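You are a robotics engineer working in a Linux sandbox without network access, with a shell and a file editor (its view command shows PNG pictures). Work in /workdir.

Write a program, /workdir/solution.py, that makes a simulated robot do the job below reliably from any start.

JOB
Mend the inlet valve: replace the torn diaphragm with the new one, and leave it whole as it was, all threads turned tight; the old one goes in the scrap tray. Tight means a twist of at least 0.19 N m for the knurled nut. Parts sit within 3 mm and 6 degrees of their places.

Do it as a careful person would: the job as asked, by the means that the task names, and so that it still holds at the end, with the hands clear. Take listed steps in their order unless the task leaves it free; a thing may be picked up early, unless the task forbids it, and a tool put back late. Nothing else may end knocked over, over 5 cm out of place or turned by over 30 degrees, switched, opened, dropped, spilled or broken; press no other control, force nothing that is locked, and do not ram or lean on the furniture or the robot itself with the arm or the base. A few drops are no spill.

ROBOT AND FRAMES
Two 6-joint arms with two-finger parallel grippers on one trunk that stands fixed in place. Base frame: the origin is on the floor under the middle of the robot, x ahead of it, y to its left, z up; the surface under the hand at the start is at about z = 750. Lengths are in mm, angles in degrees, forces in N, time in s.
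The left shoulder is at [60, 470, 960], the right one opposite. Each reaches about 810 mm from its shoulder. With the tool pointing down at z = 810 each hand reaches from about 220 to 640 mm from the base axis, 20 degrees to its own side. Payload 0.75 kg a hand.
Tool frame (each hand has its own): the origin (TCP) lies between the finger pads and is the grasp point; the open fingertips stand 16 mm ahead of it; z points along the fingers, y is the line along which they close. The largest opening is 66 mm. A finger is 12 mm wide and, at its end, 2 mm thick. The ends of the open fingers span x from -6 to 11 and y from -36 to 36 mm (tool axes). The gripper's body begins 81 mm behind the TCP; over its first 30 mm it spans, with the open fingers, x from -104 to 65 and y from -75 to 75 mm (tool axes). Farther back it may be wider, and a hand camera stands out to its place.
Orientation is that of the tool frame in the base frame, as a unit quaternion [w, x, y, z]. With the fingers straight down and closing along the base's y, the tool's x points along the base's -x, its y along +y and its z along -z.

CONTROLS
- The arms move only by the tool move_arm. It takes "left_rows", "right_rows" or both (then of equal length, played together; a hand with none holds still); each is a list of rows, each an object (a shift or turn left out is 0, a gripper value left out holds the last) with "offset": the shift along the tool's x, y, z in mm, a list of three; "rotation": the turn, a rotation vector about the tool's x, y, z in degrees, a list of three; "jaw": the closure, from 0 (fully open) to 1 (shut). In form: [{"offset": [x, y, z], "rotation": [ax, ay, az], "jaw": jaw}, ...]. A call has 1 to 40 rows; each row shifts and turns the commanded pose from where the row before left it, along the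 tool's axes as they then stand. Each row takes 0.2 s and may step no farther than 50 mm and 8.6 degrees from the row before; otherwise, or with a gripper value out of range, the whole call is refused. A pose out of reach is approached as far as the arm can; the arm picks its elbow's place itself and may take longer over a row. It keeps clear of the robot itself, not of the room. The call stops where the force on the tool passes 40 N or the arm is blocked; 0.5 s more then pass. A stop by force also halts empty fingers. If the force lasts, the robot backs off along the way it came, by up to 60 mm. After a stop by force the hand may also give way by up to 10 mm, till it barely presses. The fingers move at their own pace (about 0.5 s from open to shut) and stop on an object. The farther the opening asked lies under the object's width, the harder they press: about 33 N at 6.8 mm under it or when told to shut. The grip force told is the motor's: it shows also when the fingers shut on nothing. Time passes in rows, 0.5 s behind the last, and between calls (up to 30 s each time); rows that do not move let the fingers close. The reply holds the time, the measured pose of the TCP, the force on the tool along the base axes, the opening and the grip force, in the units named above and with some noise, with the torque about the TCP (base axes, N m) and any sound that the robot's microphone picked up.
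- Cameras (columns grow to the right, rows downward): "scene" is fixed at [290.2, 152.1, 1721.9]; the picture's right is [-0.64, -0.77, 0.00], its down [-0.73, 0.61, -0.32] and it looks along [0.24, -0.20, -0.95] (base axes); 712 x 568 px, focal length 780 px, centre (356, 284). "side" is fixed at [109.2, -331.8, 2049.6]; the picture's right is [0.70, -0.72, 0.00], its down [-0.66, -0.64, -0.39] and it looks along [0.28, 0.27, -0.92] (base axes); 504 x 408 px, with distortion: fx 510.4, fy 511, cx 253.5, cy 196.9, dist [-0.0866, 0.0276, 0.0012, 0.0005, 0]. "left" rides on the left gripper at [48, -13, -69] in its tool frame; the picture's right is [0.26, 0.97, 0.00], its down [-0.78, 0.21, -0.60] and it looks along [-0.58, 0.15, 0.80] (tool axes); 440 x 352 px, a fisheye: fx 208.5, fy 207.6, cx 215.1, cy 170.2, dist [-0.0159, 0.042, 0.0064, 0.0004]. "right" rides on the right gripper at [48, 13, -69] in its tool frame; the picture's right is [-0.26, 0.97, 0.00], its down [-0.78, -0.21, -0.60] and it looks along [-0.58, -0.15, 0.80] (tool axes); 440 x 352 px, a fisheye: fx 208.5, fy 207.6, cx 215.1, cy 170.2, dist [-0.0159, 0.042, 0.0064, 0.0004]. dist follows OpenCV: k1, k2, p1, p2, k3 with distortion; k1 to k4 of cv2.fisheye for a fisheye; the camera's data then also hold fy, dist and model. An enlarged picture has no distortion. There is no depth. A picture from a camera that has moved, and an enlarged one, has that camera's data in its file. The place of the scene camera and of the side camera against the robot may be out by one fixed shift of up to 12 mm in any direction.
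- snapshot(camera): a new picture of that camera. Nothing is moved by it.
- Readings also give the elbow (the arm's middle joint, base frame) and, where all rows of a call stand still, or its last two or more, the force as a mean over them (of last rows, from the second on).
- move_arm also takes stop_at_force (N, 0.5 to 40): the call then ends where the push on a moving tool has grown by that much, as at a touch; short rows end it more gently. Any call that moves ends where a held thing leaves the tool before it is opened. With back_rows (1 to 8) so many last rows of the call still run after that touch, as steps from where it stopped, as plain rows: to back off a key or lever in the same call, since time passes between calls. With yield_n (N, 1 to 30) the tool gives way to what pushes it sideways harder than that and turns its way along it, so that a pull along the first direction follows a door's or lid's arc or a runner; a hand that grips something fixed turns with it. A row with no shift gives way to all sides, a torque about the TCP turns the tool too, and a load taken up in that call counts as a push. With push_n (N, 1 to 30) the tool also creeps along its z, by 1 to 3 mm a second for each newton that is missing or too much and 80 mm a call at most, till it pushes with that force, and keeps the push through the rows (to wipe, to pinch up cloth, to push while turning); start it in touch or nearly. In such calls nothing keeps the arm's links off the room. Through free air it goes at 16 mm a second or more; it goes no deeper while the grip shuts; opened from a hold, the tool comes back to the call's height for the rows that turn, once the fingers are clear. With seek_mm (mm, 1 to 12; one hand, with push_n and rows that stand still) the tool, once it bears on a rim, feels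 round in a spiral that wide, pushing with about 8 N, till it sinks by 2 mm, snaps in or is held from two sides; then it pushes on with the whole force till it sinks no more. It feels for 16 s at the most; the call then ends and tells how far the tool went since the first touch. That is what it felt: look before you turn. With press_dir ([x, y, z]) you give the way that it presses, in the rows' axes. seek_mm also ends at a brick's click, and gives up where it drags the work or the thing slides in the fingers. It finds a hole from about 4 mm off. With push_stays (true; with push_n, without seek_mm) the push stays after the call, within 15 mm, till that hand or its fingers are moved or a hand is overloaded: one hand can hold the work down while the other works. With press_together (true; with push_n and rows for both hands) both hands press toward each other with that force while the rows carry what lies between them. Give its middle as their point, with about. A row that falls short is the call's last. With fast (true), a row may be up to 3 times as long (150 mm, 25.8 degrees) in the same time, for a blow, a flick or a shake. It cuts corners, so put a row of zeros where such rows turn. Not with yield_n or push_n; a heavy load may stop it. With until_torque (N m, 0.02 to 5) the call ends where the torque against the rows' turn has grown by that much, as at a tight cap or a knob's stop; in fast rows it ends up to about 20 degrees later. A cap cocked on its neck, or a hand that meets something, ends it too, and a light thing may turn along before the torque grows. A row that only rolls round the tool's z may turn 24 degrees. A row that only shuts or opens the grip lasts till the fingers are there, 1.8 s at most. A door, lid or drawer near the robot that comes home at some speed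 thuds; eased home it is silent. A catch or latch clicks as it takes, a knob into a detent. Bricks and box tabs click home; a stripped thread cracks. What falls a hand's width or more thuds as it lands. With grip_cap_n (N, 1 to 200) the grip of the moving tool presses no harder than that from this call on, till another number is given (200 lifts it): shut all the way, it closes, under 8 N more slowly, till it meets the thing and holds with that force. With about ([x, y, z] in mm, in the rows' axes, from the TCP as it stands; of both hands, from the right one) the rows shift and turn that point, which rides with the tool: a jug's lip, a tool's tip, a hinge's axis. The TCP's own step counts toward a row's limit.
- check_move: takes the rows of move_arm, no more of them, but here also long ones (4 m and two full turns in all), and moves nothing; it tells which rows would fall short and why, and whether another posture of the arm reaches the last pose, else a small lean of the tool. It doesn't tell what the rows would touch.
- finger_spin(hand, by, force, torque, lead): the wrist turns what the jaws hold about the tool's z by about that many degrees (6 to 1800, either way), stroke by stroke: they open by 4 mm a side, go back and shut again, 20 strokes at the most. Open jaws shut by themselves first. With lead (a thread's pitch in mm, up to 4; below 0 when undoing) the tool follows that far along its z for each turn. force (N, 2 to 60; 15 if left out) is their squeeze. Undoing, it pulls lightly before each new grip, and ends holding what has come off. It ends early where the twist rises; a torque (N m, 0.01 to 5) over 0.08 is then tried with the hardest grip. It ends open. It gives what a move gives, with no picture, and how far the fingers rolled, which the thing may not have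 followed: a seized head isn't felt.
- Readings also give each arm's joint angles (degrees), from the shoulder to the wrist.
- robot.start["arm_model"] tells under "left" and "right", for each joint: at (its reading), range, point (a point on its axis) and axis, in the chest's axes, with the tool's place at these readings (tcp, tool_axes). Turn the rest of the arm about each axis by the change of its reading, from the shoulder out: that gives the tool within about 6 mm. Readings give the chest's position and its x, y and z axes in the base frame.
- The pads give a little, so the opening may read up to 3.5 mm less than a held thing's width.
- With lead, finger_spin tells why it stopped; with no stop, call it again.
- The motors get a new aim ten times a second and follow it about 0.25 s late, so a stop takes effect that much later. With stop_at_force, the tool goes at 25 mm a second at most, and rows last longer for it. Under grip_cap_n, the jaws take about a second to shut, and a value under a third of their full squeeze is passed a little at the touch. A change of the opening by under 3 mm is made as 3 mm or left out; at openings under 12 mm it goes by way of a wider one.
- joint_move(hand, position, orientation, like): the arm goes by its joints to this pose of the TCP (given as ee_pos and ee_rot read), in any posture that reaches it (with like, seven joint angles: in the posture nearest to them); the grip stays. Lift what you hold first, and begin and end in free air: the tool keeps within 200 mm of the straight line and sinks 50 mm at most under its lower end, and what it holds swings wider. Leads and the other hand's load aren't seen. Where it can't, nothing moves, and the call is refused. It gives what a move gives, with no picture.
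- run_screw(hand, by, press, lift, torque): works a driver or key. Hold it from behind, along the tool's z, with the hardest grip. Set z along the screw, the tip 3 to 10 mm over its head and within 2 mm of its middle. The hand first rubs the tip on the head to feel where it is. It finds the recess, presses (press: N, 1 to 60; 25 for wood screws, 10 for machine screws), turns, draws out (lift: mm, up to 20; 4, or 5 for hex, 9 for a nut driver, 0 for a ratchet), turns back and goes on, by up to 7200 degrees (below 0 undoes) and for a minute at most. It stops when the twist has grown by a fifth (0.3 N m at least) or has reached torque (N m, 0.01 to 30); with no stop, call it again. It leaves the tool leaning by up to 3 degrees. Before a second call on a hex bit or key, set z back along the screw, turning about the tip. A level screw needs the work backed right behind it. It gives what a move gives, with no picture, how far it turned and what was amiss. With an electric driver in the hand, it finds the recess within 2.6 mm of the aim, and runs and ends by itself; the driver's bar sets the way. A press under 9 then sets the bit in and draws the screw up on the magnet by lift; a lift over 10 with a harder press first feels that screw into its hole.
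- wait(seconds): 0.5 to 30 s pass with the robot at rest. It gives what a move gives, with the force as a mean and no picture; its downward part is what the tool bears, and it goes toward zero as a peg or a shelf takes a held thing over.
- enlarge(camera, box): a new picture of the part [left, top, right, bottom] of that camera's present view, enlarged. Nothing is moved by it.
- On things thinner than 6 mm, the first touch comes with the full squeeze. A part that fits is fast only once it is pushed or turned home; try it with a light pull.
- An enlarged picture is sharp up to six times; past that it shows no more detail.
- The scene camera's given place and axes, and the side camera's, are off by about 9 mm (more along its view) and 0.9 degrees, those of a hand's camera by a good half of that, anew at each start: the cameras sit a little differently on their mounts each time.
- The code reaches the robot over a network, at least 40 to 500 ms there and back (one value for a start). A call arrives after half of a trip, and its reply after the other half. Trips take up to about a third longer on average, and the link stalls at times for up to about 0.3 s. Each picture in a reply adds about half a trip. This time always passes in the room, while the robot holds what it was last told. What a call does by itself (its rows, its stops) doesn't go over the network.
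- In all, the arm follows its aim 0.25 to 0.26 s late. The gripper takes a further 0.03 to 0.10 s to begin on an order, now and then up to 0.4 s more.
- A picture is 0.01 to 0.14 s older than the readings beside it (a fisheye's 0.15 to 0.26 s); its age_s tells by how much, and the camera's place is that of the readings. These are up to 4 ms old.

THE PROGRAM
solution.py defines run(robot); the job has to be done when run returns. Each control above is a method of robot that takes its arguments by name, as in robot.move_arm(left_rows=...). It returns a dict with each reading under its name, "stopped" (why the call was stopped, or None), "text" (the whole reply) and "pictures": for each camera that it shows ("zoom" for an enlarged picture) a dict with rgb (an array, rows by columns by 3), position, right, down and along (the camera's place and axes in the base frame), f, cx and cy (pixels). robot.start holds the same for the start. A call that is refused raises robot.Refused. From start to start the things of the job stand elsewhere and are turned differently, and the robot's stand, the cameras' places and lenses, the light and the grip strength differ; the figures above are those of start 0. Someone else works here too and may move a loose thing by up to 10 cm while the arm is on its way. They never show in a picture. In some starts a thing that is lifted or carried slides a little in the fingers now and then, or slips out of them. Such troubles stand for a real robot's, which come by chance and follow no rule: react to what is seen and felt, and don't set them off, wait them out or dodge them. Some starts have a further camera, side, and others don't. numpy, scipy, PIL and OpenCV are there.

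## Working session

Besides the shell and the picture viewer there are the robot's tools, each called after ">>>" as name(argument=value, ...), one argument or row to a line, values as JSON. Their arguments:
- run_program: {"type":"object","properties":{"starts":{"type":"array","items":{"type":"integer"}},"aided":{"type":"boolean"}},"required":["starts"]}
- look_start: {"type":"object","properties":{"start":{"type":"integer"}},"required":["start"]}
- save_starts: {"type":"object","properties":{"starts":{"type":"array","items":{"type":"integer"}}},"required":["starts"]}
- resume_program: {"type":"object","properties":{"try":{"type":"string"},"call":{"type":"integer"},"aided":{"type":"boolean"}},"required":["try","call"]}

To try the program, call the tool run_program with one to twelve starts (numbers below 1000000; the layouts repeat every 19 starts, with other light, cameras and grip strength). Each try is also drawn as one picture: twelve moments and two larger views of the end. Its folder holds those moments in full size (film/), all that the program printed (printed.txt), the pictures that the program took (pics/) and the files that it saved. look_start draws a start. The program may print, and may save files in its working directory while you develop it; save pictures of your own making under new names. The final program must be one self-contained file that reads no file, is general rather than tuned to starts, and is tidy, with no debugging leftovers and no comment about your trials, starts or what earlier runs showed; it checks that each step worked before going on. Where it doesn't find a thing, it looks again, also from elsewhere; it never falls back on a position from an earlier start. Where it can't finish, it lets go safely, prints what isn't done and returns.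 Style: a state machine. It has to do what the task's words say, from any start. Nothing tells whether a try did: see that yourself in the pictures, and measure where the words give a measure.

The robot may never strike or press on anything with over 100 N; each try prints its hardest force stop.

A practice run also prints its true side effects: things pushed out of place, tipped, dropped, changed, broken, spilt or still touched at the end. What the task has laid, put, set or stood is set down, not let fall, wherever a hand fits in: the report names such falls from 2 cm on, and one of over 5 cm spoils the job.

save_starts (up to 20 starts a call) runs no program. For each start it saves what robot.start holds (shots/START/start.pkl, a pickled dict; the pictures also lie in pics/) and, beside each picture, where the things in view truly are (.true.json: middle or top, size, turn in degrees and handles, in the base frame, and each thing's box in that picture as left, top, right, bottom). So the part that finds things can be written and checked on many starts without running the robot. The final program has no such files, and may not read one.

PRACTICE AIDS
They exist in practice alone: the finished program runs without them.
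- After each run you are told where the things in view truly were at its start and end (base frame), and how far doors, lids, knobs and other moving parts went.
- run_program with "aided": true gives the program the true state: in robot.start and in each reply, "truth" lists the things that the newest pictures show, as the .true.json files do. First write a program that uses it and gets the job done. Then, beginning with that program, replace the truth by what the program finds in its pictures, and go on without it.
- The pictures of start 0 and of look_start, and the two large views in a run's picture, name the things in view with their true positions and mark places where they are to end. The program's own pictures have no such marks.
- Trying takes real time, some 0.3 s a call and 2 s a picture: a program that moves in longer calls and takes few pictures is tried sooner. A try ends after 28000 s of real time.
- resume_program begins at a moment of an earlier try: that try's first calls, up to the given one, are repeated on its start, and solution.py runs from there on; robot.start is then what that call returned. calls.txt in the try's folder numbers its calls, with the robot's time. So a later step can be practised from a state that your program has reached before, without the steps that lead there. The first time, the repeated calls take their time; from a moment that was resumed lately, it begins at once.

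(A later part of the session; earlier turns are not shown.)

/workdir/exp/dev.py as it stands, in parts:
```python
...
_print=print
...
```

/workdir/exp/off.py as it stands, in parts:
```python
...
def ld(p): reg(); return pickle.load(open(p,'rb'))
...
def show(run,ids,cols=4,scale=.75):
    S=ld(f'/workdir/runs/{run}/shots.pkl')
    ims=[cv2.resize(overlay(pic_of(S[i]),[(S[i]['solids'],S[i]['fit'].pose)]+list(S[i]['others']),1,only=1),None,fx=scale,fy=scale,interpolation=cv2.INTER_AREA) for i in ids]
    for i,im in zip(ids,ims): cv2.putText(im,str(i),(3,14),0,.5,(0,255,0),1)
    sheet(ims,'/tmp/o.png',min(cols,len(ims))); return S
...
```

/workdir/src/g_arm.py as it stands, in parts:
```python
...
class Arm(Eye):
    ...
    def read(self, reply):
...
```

```bash
cd /workdir && cat src/b_solid.py src/d_vision.py src/e_eyes.py
```

```text
# ---------------------------------------------------------------- convex solids

class Solid:
    """A convex body through rings of equally many corners, made of one stuff."""

    def __init__(self, stuff, rings, at=None, fit=True, creases=False):
        rings = np.array(rings, float)
        if at is not None:
            rings = apply(at, rings)
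        self.stuff, self.fit, self.creases = stuff, fit, creases
        levels, n = rings.shape[:2]
        self.corners = rings.reshape(-1, 3)
        self.middle = self.corners.mean(0)
        self.radius = np.linalg.norm(self.corners - self.middle, axis=1).max()
        after = np.roll(rings, -1, axis=1)
        sides = np.cross(after[1:] - rings[:-1], rings[1:] - after[:-1]).reshape(-1, 3)
        ends = [np.cross(rings[k], after[k]).sum(0) for k in (0, -1)]
        normals = unit(np.vstack([sides, ends]))
        anchors = np.vstack([rings[:-1].reshape(-1, 3), rings[0, :1], rings[-1, :1]])
        normals *= np.sign(np.sum(normals * (anchors - self.middle), axis=1))[:, None]
        self.normals, self.offsets = normals, np.sum(normals * anchors, axis=1)
        index = np.arange(levels * n).reshape(levels, n)
        side = index[:-1]
        below = np.vstack([np.full(n, side.size), side])
        above = np.vstack([side, np.full(n, side.size + 1)])
        self.edges = np.vstack([np.c_[index.ravel(), np.roll(index, -1, 1).ravel()],
                                np.c_[index[:-1].ravel(), index[1:].ravel()]])
        self.faces = np.vstack([np.c_[below.ravel(), above.ravel()],
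                                np.c_[side.ravel(), np.roll(side, 1, 1).ravel()]])
        self.sharp = np.sum(normals[self.faces[:, 0]] * normals[self.faces[:, 1]], axis=1) < 0.5

    def moved(self, pose):
        other = copy.copy(self)
        other.corners, other.middle = apply(pose, self.corners), apply(pose, self.middle)
        other.normals = self.normals @ pose[:3, :3].T
        other.offsets = self.offsets + other.normals @ pose[:3, 3]
        return other

    def outline(self, eye):
        """The edges that bound the body as seen from eye, and its creases if they are of use."""
        front = (self.normals @ eye > self.offsets)[self.faces]
        shown = front[:, 0] != front[:, 1]
        if self.creases:
            shown |= front.all(1) & self.sharp
        return self.edges[shown]

    def hit(self, eye, rays):
        """How far along each unit ray the body is met; infinite where it is missed."""
        far = np.full(len(rays), np.inf)
        to_middle = self.middle - eye
        near = np.flatnonzero(to_middle @ to_middle - (rays @ to_middle) ** 2 < self.radius ** 2)
        if near.size:
            slope = rays[near] @ self.normals.T
            reach = (self.offsets - self.normals @ eye) / np.where(np.abs(slope) < 1e-9, 1e-9, slope)
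            enter = np.where(slope < 0, reach, -np.inf).max(1)
            leave = np.where(slope >= 0, reach, np.inf).min(1)
            far[near] = np.where((enter < leave) & (enter > 0), enter, np.inf)
        return far


def round_body(stuff, profile, sides=32, **options):
    """A body of revolution about z from (radius, height) pairs."""
    angle = np.arange(sides) * 2 * np.pi / sides
    return Solid(stuff, [np.c_[r * np.cos(angle), r * np.sin(angle), np.full(sides, z)]
                         for r, z in profile], **options)


def cylinder(stuff, radius, low, high, **options):
    return round_body(stuff, [(radius, low), (radius, high)], **options)


def disc(stuff, radius, height, **options):
    """A round mark or hole in a level face."""
    return cylinder(stuff, radius, height, height + 0.02, **options)


def block(stuff, length, width, low, high, corner=0.5, bevel=0.0, **options):
    """A box with rounded upright corners and bevelled top and bottom rims."""
    angle = (np.arange(4)[:, None] * 90 + np.linspace(0, 90, 5)).ravel() * DEG
    signs = np.repeat([[1, 1], [-1, 1], [-1, -1], [1, -1]], 5, axis=0)
    centres = signs * [length / 2 - corner, width / 2 - corner]
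    levels = [(bevel, low), (0, low + bevel), (0, high - bevel), (bevel, high)] if bevel else [(0, low), (0, high)]
    return Solid(stuff, [np.c_[centres + max(corner - cut, 0.05) * np.c_[np.cos(angle), np.sin(angle)],
                               np.full(20, z)] for cut, z in levels], **options)


def corners_of(solids):
    return np.vstack([solid.corners for solid in solids])


def radius_of(solids):
    return np.linalg.norm(corners_of(solids)[:, :2], axis=1).max()


# ---------------------------------------------------------------- fitting models to pictures

def log_colour(rgb):
    """Brightness, red against green and yellow against blue, all as logarithms."""
    return np.log(np.asarray(rgb, np.float32) + 10) @ np.float32([[1 / 3, 1, 0.5], [1 / 3, -1, 0.5], [1 / 3, 0, -1]])


# Each stuff's usual colour, and how far its brightness and its two hues stray.
STUFFS = {
    'wood': ((160, 115, 70), (0.25, 0.06, 0.10)),
    'table': ((160, 148, 128), (0.30, 0.06, 0.10)),
    'green': ((55, 72, 52), (0.25, 0.07, 0.10)),
    'white': ((200, 185, 162), (0.35, 0.06, 0.10)),
    'black': ((40, 34, 30), (0.45, 0.12, 0.14)),
    'red': ((140, 30, 24), (0.35, 0.20, 0.15)),
    'tray': ((200, 60, 45), (0.35, 0.20, 0.15)),
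    'blue': ((25, 55, 115), (0.40, 0.22, 0.35)),
    'brown': ((95, 62, 40), (0.35, 0.10, 0.14)),
    'copper': ((170, 85, 40), (0.55, 0.18, 0.25)),
    'brass': ((150, 100, 30), (0.55, 0.14, 0.30)),
    'steel': ((160, 140, 125), (0.70, 0.20, 0.22)),
    'finger': ((22, 19, 16), (0.45, 0.15, 0.20)),
    'any': ((110, 95, 80), (1.00, 0.40, 0.45)),
}
STUFF_NAMES = list(STUFFS)
STUFF_MEAN = log_colour([colour for colour, _ in STUFFS.values()])
STUFF_VAR = np.square([stray for _, stray in STUFFS.values()])
IS_GROUND = np.isin(STUFF_NAMES, ['wood', 'table', 'tray'])   # these hide nothing, even of a model that is guessed too low


def cast(scene, rays):
    """How far unit rays from the origin go in a scene, a list of (solids, pose), and what stuff they meet."""
    far = np.full(len(rays), np.inf)
    stuff = np.full(len(rays), STUFF_NAMES.index('any'))
    for solids, pose in scene:
        eye, local = inv(pose)[:3, 3], rays @ pose[:3, :3]
        for solid in solids:
            reach = solid.hit(eye, local)
            nearer = reach < far
            far[nearer], stuff[nearer] = reach[nearer], STUFF_NAMES.index(solid.stuff)
    return far, stuff


class View:
    """A pinhole picture."""

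    def __init__(self, picture):
        self.rgb = cv2.GaussianBlur(picture['rgb'].astype(np.float32), (0, 0), 0.6)
        self.f = picture['f']
        self.centre = np.array([picture['cx'], picture['cy']]) - 0.5
        self.size = np.array(self.rgb.shape[1::-1])

    def project(self, points):
        return self.f * points[:, :2] / np.maximum(points[:, 2:], 1.0) + self.centre

    def rays(self, pixels):
        return unit(np.c_[(pixels - self.centre) / self.f, np.ones(len(pixels))])

    def inside(self, pixels, margin=0):
        return np.all((pixels >= margin) & (pixels <= self.size - 1 - margin), axis=-1)

    def colours(self, pixels):
        pixels = np.float32(pixels)
        return cv2.remap(self.rgb, pixels[..., 0], pixels[..., 1], cv2.INTER_LINEAR, borderMode=cv2.BORDER_REPLICATE)


class Edges:
    """Points on a model's visible edges, with the change of colour that is to be expected across each."""

    def __init__(self, view, solids, pose, others, spacing=4.0, guard=3.0):
        eye = inv(pose)[:3, 3]
        points, normals, origin = [np.zeros((0, 3))], [np.zeros((0, 2))], [np.zeros((0, 4))]
        for number, solid in enumerate(solids):
            edges = solid.outline(eye)
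            if not solid.fit or not len(edges):
                continue
            seen = apply(pose, solid.corners)
            edges = edges[(seen[edges, 2] > 10).all(1)]
            pixels = view.project(seen)
            step = pixels[edges[:, 1]] - pixels[edges[:, 0]]
            length = np.linalg.norm(step, axis=1)
            ends = np.cumsum(length)
            marks = np.arange(spacing / 2, length.sum(), spacing)
            which = np.searchsorted(ends, marks)
            part = 1 - (ends[which] - marks) / length[which]
            first, second = solid.corners[edges[which, 0]], solid.corners[edges[which, 1]]
            points.append(first + part[:, None] * (second - first))
            normals.append(unit(step[which])[:, ::-1] * [1, -1])
            origin.append(np.c_[np.full(len(which), number), edges[which], part])
        points, normals, origin = np.vstack(points), np.vstack(normals), np.vstack(origin)
        seen = apply(pose, points)
        pixels = view.project(seen)
        keep = view.inside(pixels, 3)
        points, normals, origin, seen, pixels = (a[keep] for a in (points, normals, origin, seen, pixels))
        probes = np.vstack([pixels + side * normals for side in (-guard, -1.0, 1.0, guard)])
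        far, stuff = (a.reshape(4, -1) for a in cast([(solids, pose)] + others, view.rays(probes)))
        depth = np.linalg.norm(seen, axis=1)
        slack = 1.5 + 4 * depth / view.f
        keep = ((far > depth - slack) | IS_GROUND[stuff])[1:3].all(0) & (stuff[0] == stuff[1]) & (stuff[2] == stuff[3])
        keep &= (stuff[1] != stuff[2]) | np.array([s.creases for s in solids])[origin[:, 0].astype(int)]
        self.points, self.normals, self.origin = points[keep], normals[keep], origin[keep]
        before, after = stuff[1, keep], stuff[2, keep]
        self.sides = np.c_[before, after]
        self.change = (STUFF_MEAN[after] - STUFF_MEAN[before]) * [0.85, 0.65, 0.62]
        self.stray = STUFF_VAR[after] + STUFF_VAR[before] + np.square(self.change * [0.15, 0.3, 0.3])

    def scan(self, view, pixels, reach, pitch=0.5):
        """Look across each edge. Gives the offsets, the contrast and how well each place matches."""
        lag = int(round(2 / pitch))
        offsets = np.arange(-int(reach / pitch) - lag, int(reach / pitch) + lag + 1) * pitch
        line = pixels[:, None] + offsets[None, :, None] * self.normals[:, None]
        along = 1.2 * self.normals[:, None, ::-1] * [1, -1]
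        rgb = (view.colours(line - along) + view.colours(line) + view.colours(line + along)) / 3
        tone = log_colour(rgb)
        change = tone[:, 2 * lag:] - tone[:, :-2 * lag]
        size = np.sum(np.square(change / np.float32([0.22, 0.10, 0.16])), axis=2)
        odd = np.sum(np.square(change - self.change[:, None]) / self.stray[:, None], axis=2)
        match = size / (1 + size) / (1 + odd / 6) ** 3 * view.inside(line[:, lag:-lag], 2)
        contrast = np.linalg.norm(rgb[:, lag + 1:1 - lag] - rgb[:, lag - 1:-lag - 1], axis=2)
        return offsets[lag:-lag], contrast, match


class Fit:
    """A model's pose in the camera's frame, its information matrix and the share of its edges that were found."""

    def __init__(self, pose, info=None, share=0.0, count=0):
        self.pose, self.share, self.count = pose, share, count
        self.info = np.zeros((6, 6)) if info is None else info


def edge_slopes(view, edges, pose):
    """Pixels of the edge points, and how they move across their edges with the model's own six motions."""
    seen = apply(pose, edges.points)
    pixels = view.project(seen)
    across = np.c_[edges.normals, -np.sum(edges.normals * seen[:, :2], axis=1) / seen[:, 2]] * view.f / seen[:, 2:]
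    across = across @ pose[:3, :3]
    return pixels, np.c_[across, np.cross(edges.points, across)]


def coarse_pose(view, solids, guess, prior, others):
    """The best of many poses drawn round the guess, narrowed down in a few rounds."""
    edges = Edges(view, solids, guess, others, spacing=7.0)
    if len(edges.points) < 8:
        return guess
    pixels, slopes = edge_slopes(view, edges, guess)
    sway = np.sqrt(np.einsum('ij,jk,ik->i', slopes, prior, slopes))
    reach = float(np.clip(3 * np.percentile(sway, 80), 6, 90))
    offsets, _, match = edges.scan(view, pixels, reach, pitch=1.0)
    match = np.float32(np.pad(match - match.mean(1, keepdims=True), ((0, 0), (1, 1))))
    rng, rows = np.random.default_rng(0), np.arange(len(pixels))
    root = np.linalg.cholesky(prior)
    draws = np.vstack([np.zeros(6), 1.2 * rng.standard_normal((2500, 6))])
    for blur in (reach / 8, reach / 16, reach / 32, reach / 64):
        soft = cv2.GaussianBlur(match, (0, 1), max(blur, 0.8))
        soft /= max(float(np.percentile(soft.max(1), 75)), 1e-3)
        moved = np.rint(draws @ root.T @ slopes.T - offsets[0] + 1).astype(int)
        score = soft[rows, np.clip(moved, 0, soft.shape[1] - 1)].mean(1) - 0.004 * np.sum(draws ** 2, axis=1)
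        best = draws[np.argsort(-score)[:25]]
        gain = root.T @ slopes.T @ slopes @ root / len(rows) / max(blur, 1.0) ** 2
        jitter = np.linalg.cholesky(np.linalg.inv(2 * gain + 4 * np.eye(6)))
        draws = np.vstack([best, np.repeat(best, 60, axis=0) + rng.standard_normal((1500, 6)) @ jitter.T])
    return guess @ from_vector(root @ best[0])


def edge_offsets(view, edges, pixels, width):
    """For each edge point the offset to the likeliest edge in the picture, and that edge's worth."""
    offsets, contrast, match = edges.scan(view, pixels, 2.5 * width + 1)
    peak = (contrast[:, 1:-1] >= contrast[:, :-2]) & (contrast[:, 1:-1] > contrast[:, 2:])
    strength = contrast[:, 1:-1] / (contrast.max(1, keepdims=True) + 1e-6)
    worth = peak * match[:, 1:-1] * np.sqrt(strength)
    best = np.argmax(worth * np.exp(-0.5 * (offsets[1:-1] / width) ** 2), axis=1)
    rows = np.arange(len(best))
    low, top, high = (contrast[rows, best + k] for k in range(3))
    return offsets[best + 1] + 0.25 * (high - low) / np.maximum(2 * top - low - high, 1e-3), worth[rows, best]


def fit_model(view, solids, guess, prior, others=()):
    """Fit a model to the picture, from a guess whose covariance in the model's own axes is prior."""
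    others = list(others)
    pose = coarse_pose(view, solids, guess, prior, others)
    firmness = np.linalg.inv(prior)
    for width in (4.0, 2.5, 1.6):
        edges = Edges(view, solids, pose, others)
        if len(edges.points) < 8:
            return Fit(pose)
        noise = np.hypot(0.5, 0.12 * view.f / np.linalg.norm(pose[:3, 3]))
        for _ in range(3):
            pixels, slopes = edge_slopes(view, edges, pose)
            offset, worth = edge_offsets(view, edges, pixels, width * noise / 0.6)
            weight = np.minimum(worth / 0.4, 1) / (1 + (offset / (0.8 * width * noise)) ** 2) ** 2 / (3 * noise) ** 2
            info = slopes.T @ (weight[:, None] * slopes)
            pull = slopes.T @ (weight * offset) - firmness @ to_vector(inv(guess) @ pose)
            pose = pose @ from_vector(np.linalg.solve(info + firmness, pull))
    found = (worth > 0.12) & (np.abs(offset) < 2.2 * noise)
    return Fit(pose, info, found.mean(), int(found.sum()))


# ---------------------------------------------------------------- cameras, and searching their pictures

TONE_SCALE = np.float32([0.45, 0.14, 0.2])
EDGE_WEIGHT = 3.0


def camera_pose(picture):
    axes = np.transpose([picture['right'], picture['down'], picture['along']])
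    return rigid(Rotation.from_matrix(axes).as_matrix(), picture['position'])


def camera_pixels(picture, points):
    """Where points, given in a camera's frame, lie in its plain picture."""
    side = np.maximum(np.hypot(points[..., 0], points[..., 1]), 1e-6)
    terms = picture.get('dist', np.zeros(4))
    if picture.get('model') == 'fisheye':
        angle = np.arctan2(side, points[..., 2])
        radius = angle * (1 + sum(k * angle ** (2 * n + 2) for n, k in enumerate(terms)))
    else:
        slope = np.minimum(side / np.maximum(points[..., 2], 1e-3), 1.5)
        radius = slope * (1 + terms[0] * slope ** 2 + terms[1] * slope ** 4)
    focal = np.array([picture['f'], picture.get('fy', picture['f'])])
    return points[..., :2] * (radius / side)[..., None] * focal + [picture['cx'] - 0.5, picture['cy'] - 0.5]


def template(solids, pose, eye, pitch):
    """Points on and just round a model, and the features that they show on wood and on the bare table."""
    corners = apply(pose, corners_of(solids))
    middle = corners.mean(0)
    rim = int(np.linalg.norm(corners - middle, axis=1).max() / pitch) + 5
    right = unit(np.cross(middle - eye, [0.8, 0.6, 0.0]))
    down = unit(np.cross(middle - eye, right))
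    line = np.arange(-rim, rim + 1) * pitch
    rays = unit(middle - eye + line[:, None, None] * right + line[None, :, None] * down)
    far, stuff = (a.reshape(rays.shape[:2]) for a in cast([(solids, shift(*-eye) @ pose)], rays.reshape(-1, 3)))
    hit = np.isfinite(far)
    depth = np.where(hit, far, cv2.erode(np.minimum(far, 1e6), np.ones((7, 7))))
    edge = cv2.morphologyEx(np.uint8(stuff), cv2.MORPH_GRADIENT, np.ones((3, 3))) > 0
    chosen = np.random.default_rng(0).permutation(np.argwhere(depth < 1e6))[:260]
    chosen = tuple(chosen.T)
    features = [np.c_[STUFF_MEAN[np.where(hit, stuff, STUFF_NAMES.index(ground))[chosen]] / TONE_SCALE,
                      0.8 * EDGE_WEIGHT * edge[chosen]] for ground in ('wood', 'table')]
    return eye + rays[chosen] * depth[chosen][:, None], np.float32(features).transpose(1, 2, 0)


class Snapshot:
    """A camera's whole picture, in which things are looked up by their places in the room."""

    def __init__(self, picture, camera):
        self.picture, self.camera = picture, camera

    def features(self, blur):
        """Each pixel's tone, and how much of an edge lies near it."""
        tone = log_colour(cv2.GaussianBlur(np.float32(self.picture['rgb']), (0, 0), blur)) / TONE_SCALE
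        step = np.sum(np.square(cv2.morphologyEx(tone, cv2.MORPH_GRADIENT, np.ones((2 * int(blur + 1) + 1,) * 2))), axis=2)
        return np.dstack([tone, EDGE_WEIGHT * step / (step + 0.5)])

    def layer(self, image, xs, ys, height):
        """What an image of this picture's size holds on a level grid; zero out of view."""
        grid = np.dstack(np.broadcast_arrays(xs[:, None], ys[None], height))
        pixels = np.float32(camera_pixels(self.picture, apply(inv(self.camera), grid)))
        return cv2.remap(image, pixels[..., 0], pixels[..., 1], cv2.INTER_LINEAR)

    def likeness(self, solids, around, reach, yaws, pitch):
        """How much the picture looks like the model, for each turn and each level shift from the pose around."""
        eye, origin = self.camera[:3, 3], around[:3, 3]
        features = self.features(max(0.4 * pitch * self.picture['f'] / np.linalg.norm(origin - eye), 0.6))
        templates = [template(solids, around @ turn(z=yaw), eye, pitch) for yaw in yaws]
        cells = [np.rint((points - origin) / pitch).astype(int) for points, _ in templates]
        steps, rim = int(reach / pitch), np.abs(np.vstack(cells)[:, :2]).max()
        line = np.arange(-steps - rim, steps + rim + 1) * pitch
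        layers = {level: self.layer(features, origin[0] + line, origin[1] + line, origin[2] + level * pitch)
                  for level in np.unique(np.vstack(cells)[:, 2])}
        energies = {level: np.sum(np.square(layer), axis=2) for level, layer in layers.items()}
        scores = []
        for places, (_, wanted) in zip(cells, templates):
            wanted = wanted - wanted.mean(0)
            total = energy = agreement = 0
            for (row, column, level), weights in zip(places, wanted):
                window = np.s_[rim + row:rim + row + 2 * steps + 1, rim + column:rim + column + 2 * steps + 1]
                seen = np.ascontiguousarray(layers[level][window])
                total, energy = total + seen, energy + energies[level][window]
                agreement = agreement + seen.reshape(-1, 4) @ weights
            variance = energy.ravel() - np.sum(np.square(total), axis=2).ravel() / len(places)
            score = 2 * agreement / (variance[:, None] + np.sum(np.square(wanted), axis=(0, 1)))
            scores.append(score.max(1).reshape(energy.shape))
        return np.array(scores)

    def likely_poses(self, solids, around, reach, swing, count=4):
        """The scores and poses, on the level of around and within reach (mm) and swing (degrees) of it, of the best matches."""
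        size = radius_of(solids)
        pitch, step = float(np.clip(size / 13, 2.5, 8)), float(np.clip(900 / size, 3, 15))
        yaws = np.arange(-(swing // step), swing // step + 1) * step * DEG
        scores = self.likeness(solids, around, reach, yaws, pitch)
        line = (np.arange(scores.shape[1]) - scores.shape[1] // 2) * pitch
        best = scores.max()
        for _ in range(count):
            which, row, column = np.unravel_index(np.argmax(scores), scores.shape)
            if scores[which, row, column] < max(0.15, 0.55 * best):
                return
            yield scores[which, row, column], shift(line[row], line[column]) @ around @ turn(z=yaws[which])
            near = np.hypot(line[:, None] - line[row], line[None] - line[column]) < min(size, 40)
            scores[near & (np.abs(wrap(yaws - yaws[which])) < 50 * DEG)[:, None, None]] = -1


class Eye:
    """A camera that stays where it is."""

    def __init__(self, robot, name):
        picture = robot.start['pictures'][name]
        self.robot, self.name = robot, name
        self.lens = {key: value for key, value in picture.items() if key != 'rgb'}
        self.frame = np.array(picture['rgb'].shape[1::-1])
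        self.view = None

    @property
    def camera(self):
        return camera_pose(self.lens)

    def own_parts(self):
        """What the camera sees of its bearer, as entries of a scene."""
        return []

    def note_pose(self, picture):
        """A fixed camera learns nothing from the pose that a picture tells."""

    def snapshot(self):
        picture = self.robot.snapshot(camera=self.name)['pictures'][self.name]
        self.note_pose(picture)
        return Snapshot(picture, self.camera)

    def zoom(self, points, margin=8):
        """Take a new, enlarged view that holds some points of the room."""
        pixels = camera_pixels(self.lens, apply(inv(self.camera), points))
        low = np.clip(pixels.min(0) - margin, 0, self.frame - 40)
        high = np.clip(pixels.max(0) + margin, low + 40, self.frame)
        picture = self.robot.enlarge(camera=self.name, box=[int(v) for v in np.r_[low, high]])['pictures']['zoom']
        self.note_pose(picture)
        self.view = View(picture)
```

View /tmp/o.png

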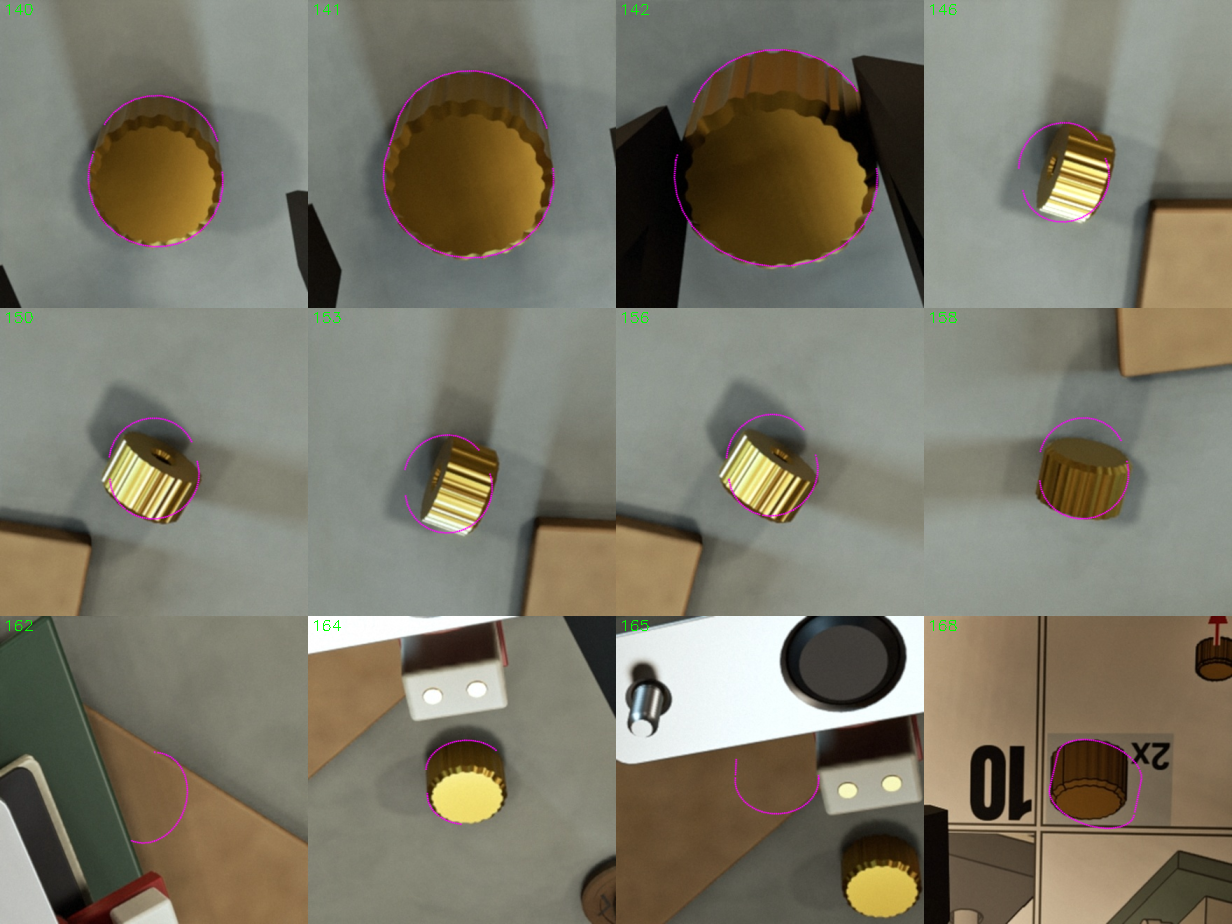

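```bash
cd /workdir; grep -n "plunger\|spring" runs/042_start18/trace.txt | cut -c1-100 | head -40
```

```text
1: 390 === STATE move_plunger t 606
3: 394 PICK right plunger t 611
8: 405   see#3 r plunger@hand 0.28 n45 [ 0.2 -0.5 -0.4 -0.1  0.9  0.1]
9: 405   see#4 r plunger@hand 0.26 n23 [-6.  -1.9 -0.4 -0.3  1.3 -0. ]
10: 405   spring_shows False
11: 406   see#5 r spring 0.44 n47 [ 1.5  2.2 -1.4 -2.3  1.9  0. ]
12: 407   see#6 r spring 0.17 n23 [ 0.9  0.1  1.7 -0.1  0.7  0. ]
13: 408   see#7 r spring 0.33 n29 [-1.   0.7 -3.3 -0.8 -0.3  0. ]
14: 409   see#8 r spring 0.34 n39 [-0.4  0.5 -1.9 -0.9  0.7  0. ]
15: 410   see#9 r spring 0.71 n87 [-0.9 -0.4 -3.9 -1.5 -0.5  0. ]
16: 411   see#10 r spring 0.73 n90 [-0.6 -0.6 -1.5 -1.1  0.6 -0. ]
17: 412   see#11 r spring 0.81 n93 [-0.4 -0.7  0.9 -0.8  1.7  0. ]
18: 413   see#12 r spring 0.82 n95 [-0.3 -0.8  3.4 -0.4  2.8  0. ]
19: 413 PRINT move_plunger: the spring came up without the plunger
22: 418 === STATE move_plunger t 635
23: 418 INSERT right spring t 635
27: 425   see#16 r spring@hand 0.66 n75 [-0. -0.  0. -0.  0. -0.]
33: 444 PICK right plunger t 668
38: 455   see#20 r plunger@hand 0.22 n24 [-0.5 -0.2  0.3  0.3 -0.7  0.1]
39: 455   see#21 r plunger@hand 0.68 n100 [ 0.6  0.3 -7.5  0.1  1.1 -0. ]
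40: 455   spring_shows True
41: 455 PICK right plunger t 684
42: 455 INSERT right plunger t 684
46: 463   see#24 r plunger@hand 0.59 n67 [-0.1  0.  -0.4  0.6 -0.   0. ]
52: 473   see#26 r plunger 0.67 n68 [-0.1  0.1  0.3  0.2 -0.3 -0. ]
54: 473   spring_shows True
```

```bash
cd /workdir && cat src/a_head.py src/f_chain.py | grep -v "^$"; grep -n "def " src/h_survey.py
```

```text
"""Mend the inlet valve: strip it, swap the diaphragm, build it up again and tighten the nuts.
The arms are soft and their readings are off by millimetres and degrees, so every grasp and every
fit is steered by the hand's camera: small 3-D models of the parts are fitted to the edges in its
pictures. Lengths are in mm; angles are in radians unless a name or a call says degrees.
"""
import copy
import itertools
import cv2
import numpy as np
from scipy.spatial.transform import Rotation
DEG = np.pi / 180
class Trouble(Exception):
    """A step did not work out. part is the thing, if any, that has to be looked for before the next try."""
    def __init__(self, message, part=None):
        super().__init__(message)
        self.part = part
# ---------------------------------------------------------------- poses (4 x 4 matrices)
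def rigid(rot=None, pos=None):
    pose = np.eye(4)
    if rot is not None:
        pose[:3, :3] = rot
    if pos is not None:
        pose[:3, 3] = pos
    return pose
def shift(x=0.0, y=0.0, z=0.0):
    return rigid(pos=(x, y, z))
def turn(x=0.0, y=0.0, z=0.0):
    return rigid(cv2.Rodrigues(np.array([x, y, z], float))[0])
def inv(pose):
    return rigid(pose[:3, :3].T, -pose[:3, :3].T @ pose[:3, 3])
def from_vector(vec):
    return shift(*vec[:3]) @ turn(*vec[3:])
def to_vector(pose):
    return np.r_[pose[:3, 3], Rotation.from_matrix(pose[:3, :3]).as_rotvec()]
def apply(pose, points):
    return np.asarray(points, float) @ pose[:3, :3].T + pose[:3, 3]
def unit(vec):
    return vec / np.maximum(np.linalg.norm(vec, axis=-1, keepdims=True), 1e-12)
def wrap(angle, period=2 * np.pi):
    return (angle + period / 2) % period - period / 2
def yaw_of(pose):
    return np.arctan2(pose[1, 0], pose[0, 0])
def lean_of(pose):
    return np.arccos(np.clip(pose[2, 2], -1, 1))
def upright(x, y, z, yaw=0.0):
    return shift(x, y, z) @ turn(z=yaw)
def levelled(pose):
    return upright(*pose[:3, 3], yaw_of(pose))
def apart(first, second):
    """The level distance between points."""
    return np.linalg.norm(np.asarray(first)[..., :2] - np.asarray(second)[..., :2], axis=-1)
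def spread(*sigmas):
    """Covariance of a pose from three shifts (mm) and three turns (degrees)."""
    return np.diag(np.square(np.r_[sigmas[:3], np.radians(sigmas[3:])]))
# ---------------------------------------------------------------- one arm's kinematics
JOINTS = [0, 1, 3, 4, 5, 6]
class Chain:
    """The arm as its motors read it."""
    def __init__(self, model, chest):
        self.zero = np.radians(np.array(model['at'])[JOINTS])
        self.range = np.radians(np.array(model['range'])[JOINTS])
        self.points = apply(chest, np.array(model['point'])[JOINTS])
        self.axes = unit(np.array(model['axis'])[JOINTS] @ chest[:3, :3].T)
        self.tool = chest @ rigid(Rotation.from_matrix(np.transpose(model['tool_axes'])).as_matrix(), model['tcp'])
        self.shoulder = self.points[1]
        self.roll_way = np.sign(self.axes[5] @ self.tool[:3, 2])
    def solve(self, angles):
        """The tool's pose, its Jacobian in base axes, and the elbow's place."""
        pose, points, axes = np.eye(4), [], []
        for point, axis, angle in zip(self.points, self.axes, angles - self.zero):
            points.append(pose[:3, :3] @ point + pose[:3, 3])
            axes.append(pose[:3, :3] @ axis)
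            rot = cv2.Rodrigues(axis * angle)[0]
            pose = pose @ rigid(rot, point - rot @ point)
        pose = pose @ self.tool
        return pose, np.hstack([np.cross(axes, pose[:3, 3] - points), axes]).T, points[2]
    def pose(self, angles):
        return self.solve(angles)[0]
    def rough(self, pose):
        """Joint angles of the usual posture that come near to a pose."""
        x, y = pose[:2, 3] - self.shoulder[:2]
        angles = np.r_[np.arctan2(y, x) * np.sign(self.axes[0, 2]), np.radians([20, 80, 0, 80, 0])]
        now, slopes, _ = self.solve(angles)
        angles[5] = wrap(yaw_of(pose) - yaw_of(now)) * np.sign(slopes[5, 5])
        return angles
    def angles(self, pose, near=None):
        """The joint angles for a pose, sought from near; None where there are none."""
        angles = self.rough(pose) if near is None else np.array(near, float)
        for _ in range(40):
            now, slopes, _ = self.solve(angles)
            miss = pose_gap(now, pose)
            if np.abs(miss * [1, 1, 1, 300, 300, 300]).max() < 0.01:
                return angles
            step = np.linalg.solve(slopes + 1e-9 * np.eye(6), miss)
            angles += step * min(1.0, 0.3 / np.abs(step).max())
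            angles[2] = max(angles[2], 13 * DEG)
        return None
def pose_gap(start, end):
    """The shift and the turn that lead from start to end, in base axes."""
    return np.r_[end[:3, 3] - start[:3, 3], cv2.Rodrigues(end[:3, :3] @ start[:3, :3].T)[0].ravel()]
5:def adjoint(pose):
17:    def __init__(self, arms):
26:    def slots(self, arm):
30:    def place_valve(self, pose, doubt):
35:    def slopes(self, arm, pose):
44:    def valve_slopes(self, arm):
49:    def doubt(self, slopes):
52:    def wander(self, arm):
56:    def jolt(self, reach=1.5, twist=1.0):
60:    def update(self, slopes, miss, noise):
72:    def slide_valve(self, pose, reach, twist):
78:    def saw_valve(self, arm, fit):
88:    def mount_slopes(self, arm):
93:    def saw_fingers(self, arm, fit):
```

```bash
cd /workdir && cp -r src old_src_ctx7
grep -n "bonnet\|yoke \|coil \|torn diaphragm " runs/043_start101/trace.txt | grep see | grep -v hand | cut -c1-70 | head -30; cat > /tmp/a.py <<'E'
exec(open('/workdir/exp/off.py').read())
S=ld('/workdir/runs/042_start18/shots.pkl')
_print([(i,s['tag']) for i,s in enumerate(S)][:20])
show('042_start18',[3,4,13,14,15,16,24,26],4,0.7)
E
python3 -W ignore /tmp/a.py; ls /workdir/*.png /workdir/exp /tmp/*.png
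```

```text
194: 307   see#69 r yoke 0.91 n247 [ 0.1 -0.   1.2 -0.2 -0.1 -0.3]
207: 331   see#74 r coil 0.80 n249 [-0.2  0.3  0.8 -0.1 -0.2  0.1]
220: 355   see#79 r bonnet 0.93 n190 [ 1.5  0.1  1.6 -0.2  0.8  0.3]
259: 410   see#95 r torn diaphragm 0.82 n333 [-0.8  0.1 -0.1  0.2 -0.4
281: 451   see#104 r bonnet 0.79 n166 [ 1.4  0.1 -3.5 -0.2  0.1 -0.2]
282: 453   see#105 r bonnet 0.92 n178 [-0.9 -0.1 -0.5 -0.  -0.1  0.1]
297: 491   see#111 r bonnet 0.99 n127 [ 0.1 -0.1 -0.4 -0.3  0.3 -0.1]
300: 496   see#112 r coil 0.87 n204 [ 0.2  0.  -3.  -0.   0.   0.2]
301: 498   see#113 r coil 0.82 n231 [-0.6 -0.4  0.7  0.1 -0.1 -0.2]
340: 569   see#127 r coil 0.88 n235 [-0.5  1.  -0.6 -0.  -0.1 -0.6]
343: 574   see#128 r yoke 0.94 n233 [-0.9 -0.1 -4.2 -0.6 -0.2  0.1]
344: 576   see#129 r yoke 0.92 n258 [ 1.4  0.5 -1.3 -0.1 -0.1 -0.2]
360: 605   see#136 r yoke 0.98 n169 [ 0.4 -0.2 -0.5 -0.6 -0.2  0.4]
476: 779   see#172 r coil 0.84 n185 [-0.5  0.8 -0.1 -0.1 -0.  -0.3]
543: 856   see#181 l torn diaphragm 0.80 n294 [ 0.2  0.5 -1.9 -0.3  0.
544: 858   see#182 l torn diaphragm 0.78 n319 [ 0.2  0.9  0.   0.2 -0.
554: 876   see#186 l torn diaphragm 0.67 n277 [ 1.   1.1  2.1 -0.4 -0.
[(0, 'new diaphragm'), (1, 'valve'), (2, 'valve'), (3, 'plunger@hand'), (4, 'plunger@hand'), (5, 'spring'), (6, 'spring'), (7, 'spring'), (8, 'spring'), (9, 'spring'), (10, 'spring'), (11, 'spring'), (12, 'spring'), (13, 'valve'), (14, 'valve'), (15, 'valve'), (16, 'spring@hand'), (17, 'new diaphragm'), (18, 'valve'), (19, 'valve')]
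/tmp/m0.png
/tmp/m1.png
/tmp/m2.png
/tmp/o.png

/workdir/exp:
coil.py
dev.py
dragtest.py
ground.py
lg.py
loc.py
mock.py
off.py
resid.py
resid2.py
spring.py
strokes.py
sub.py
tr.shls: cannot access '/workdir/*.png': No such file or directory
```

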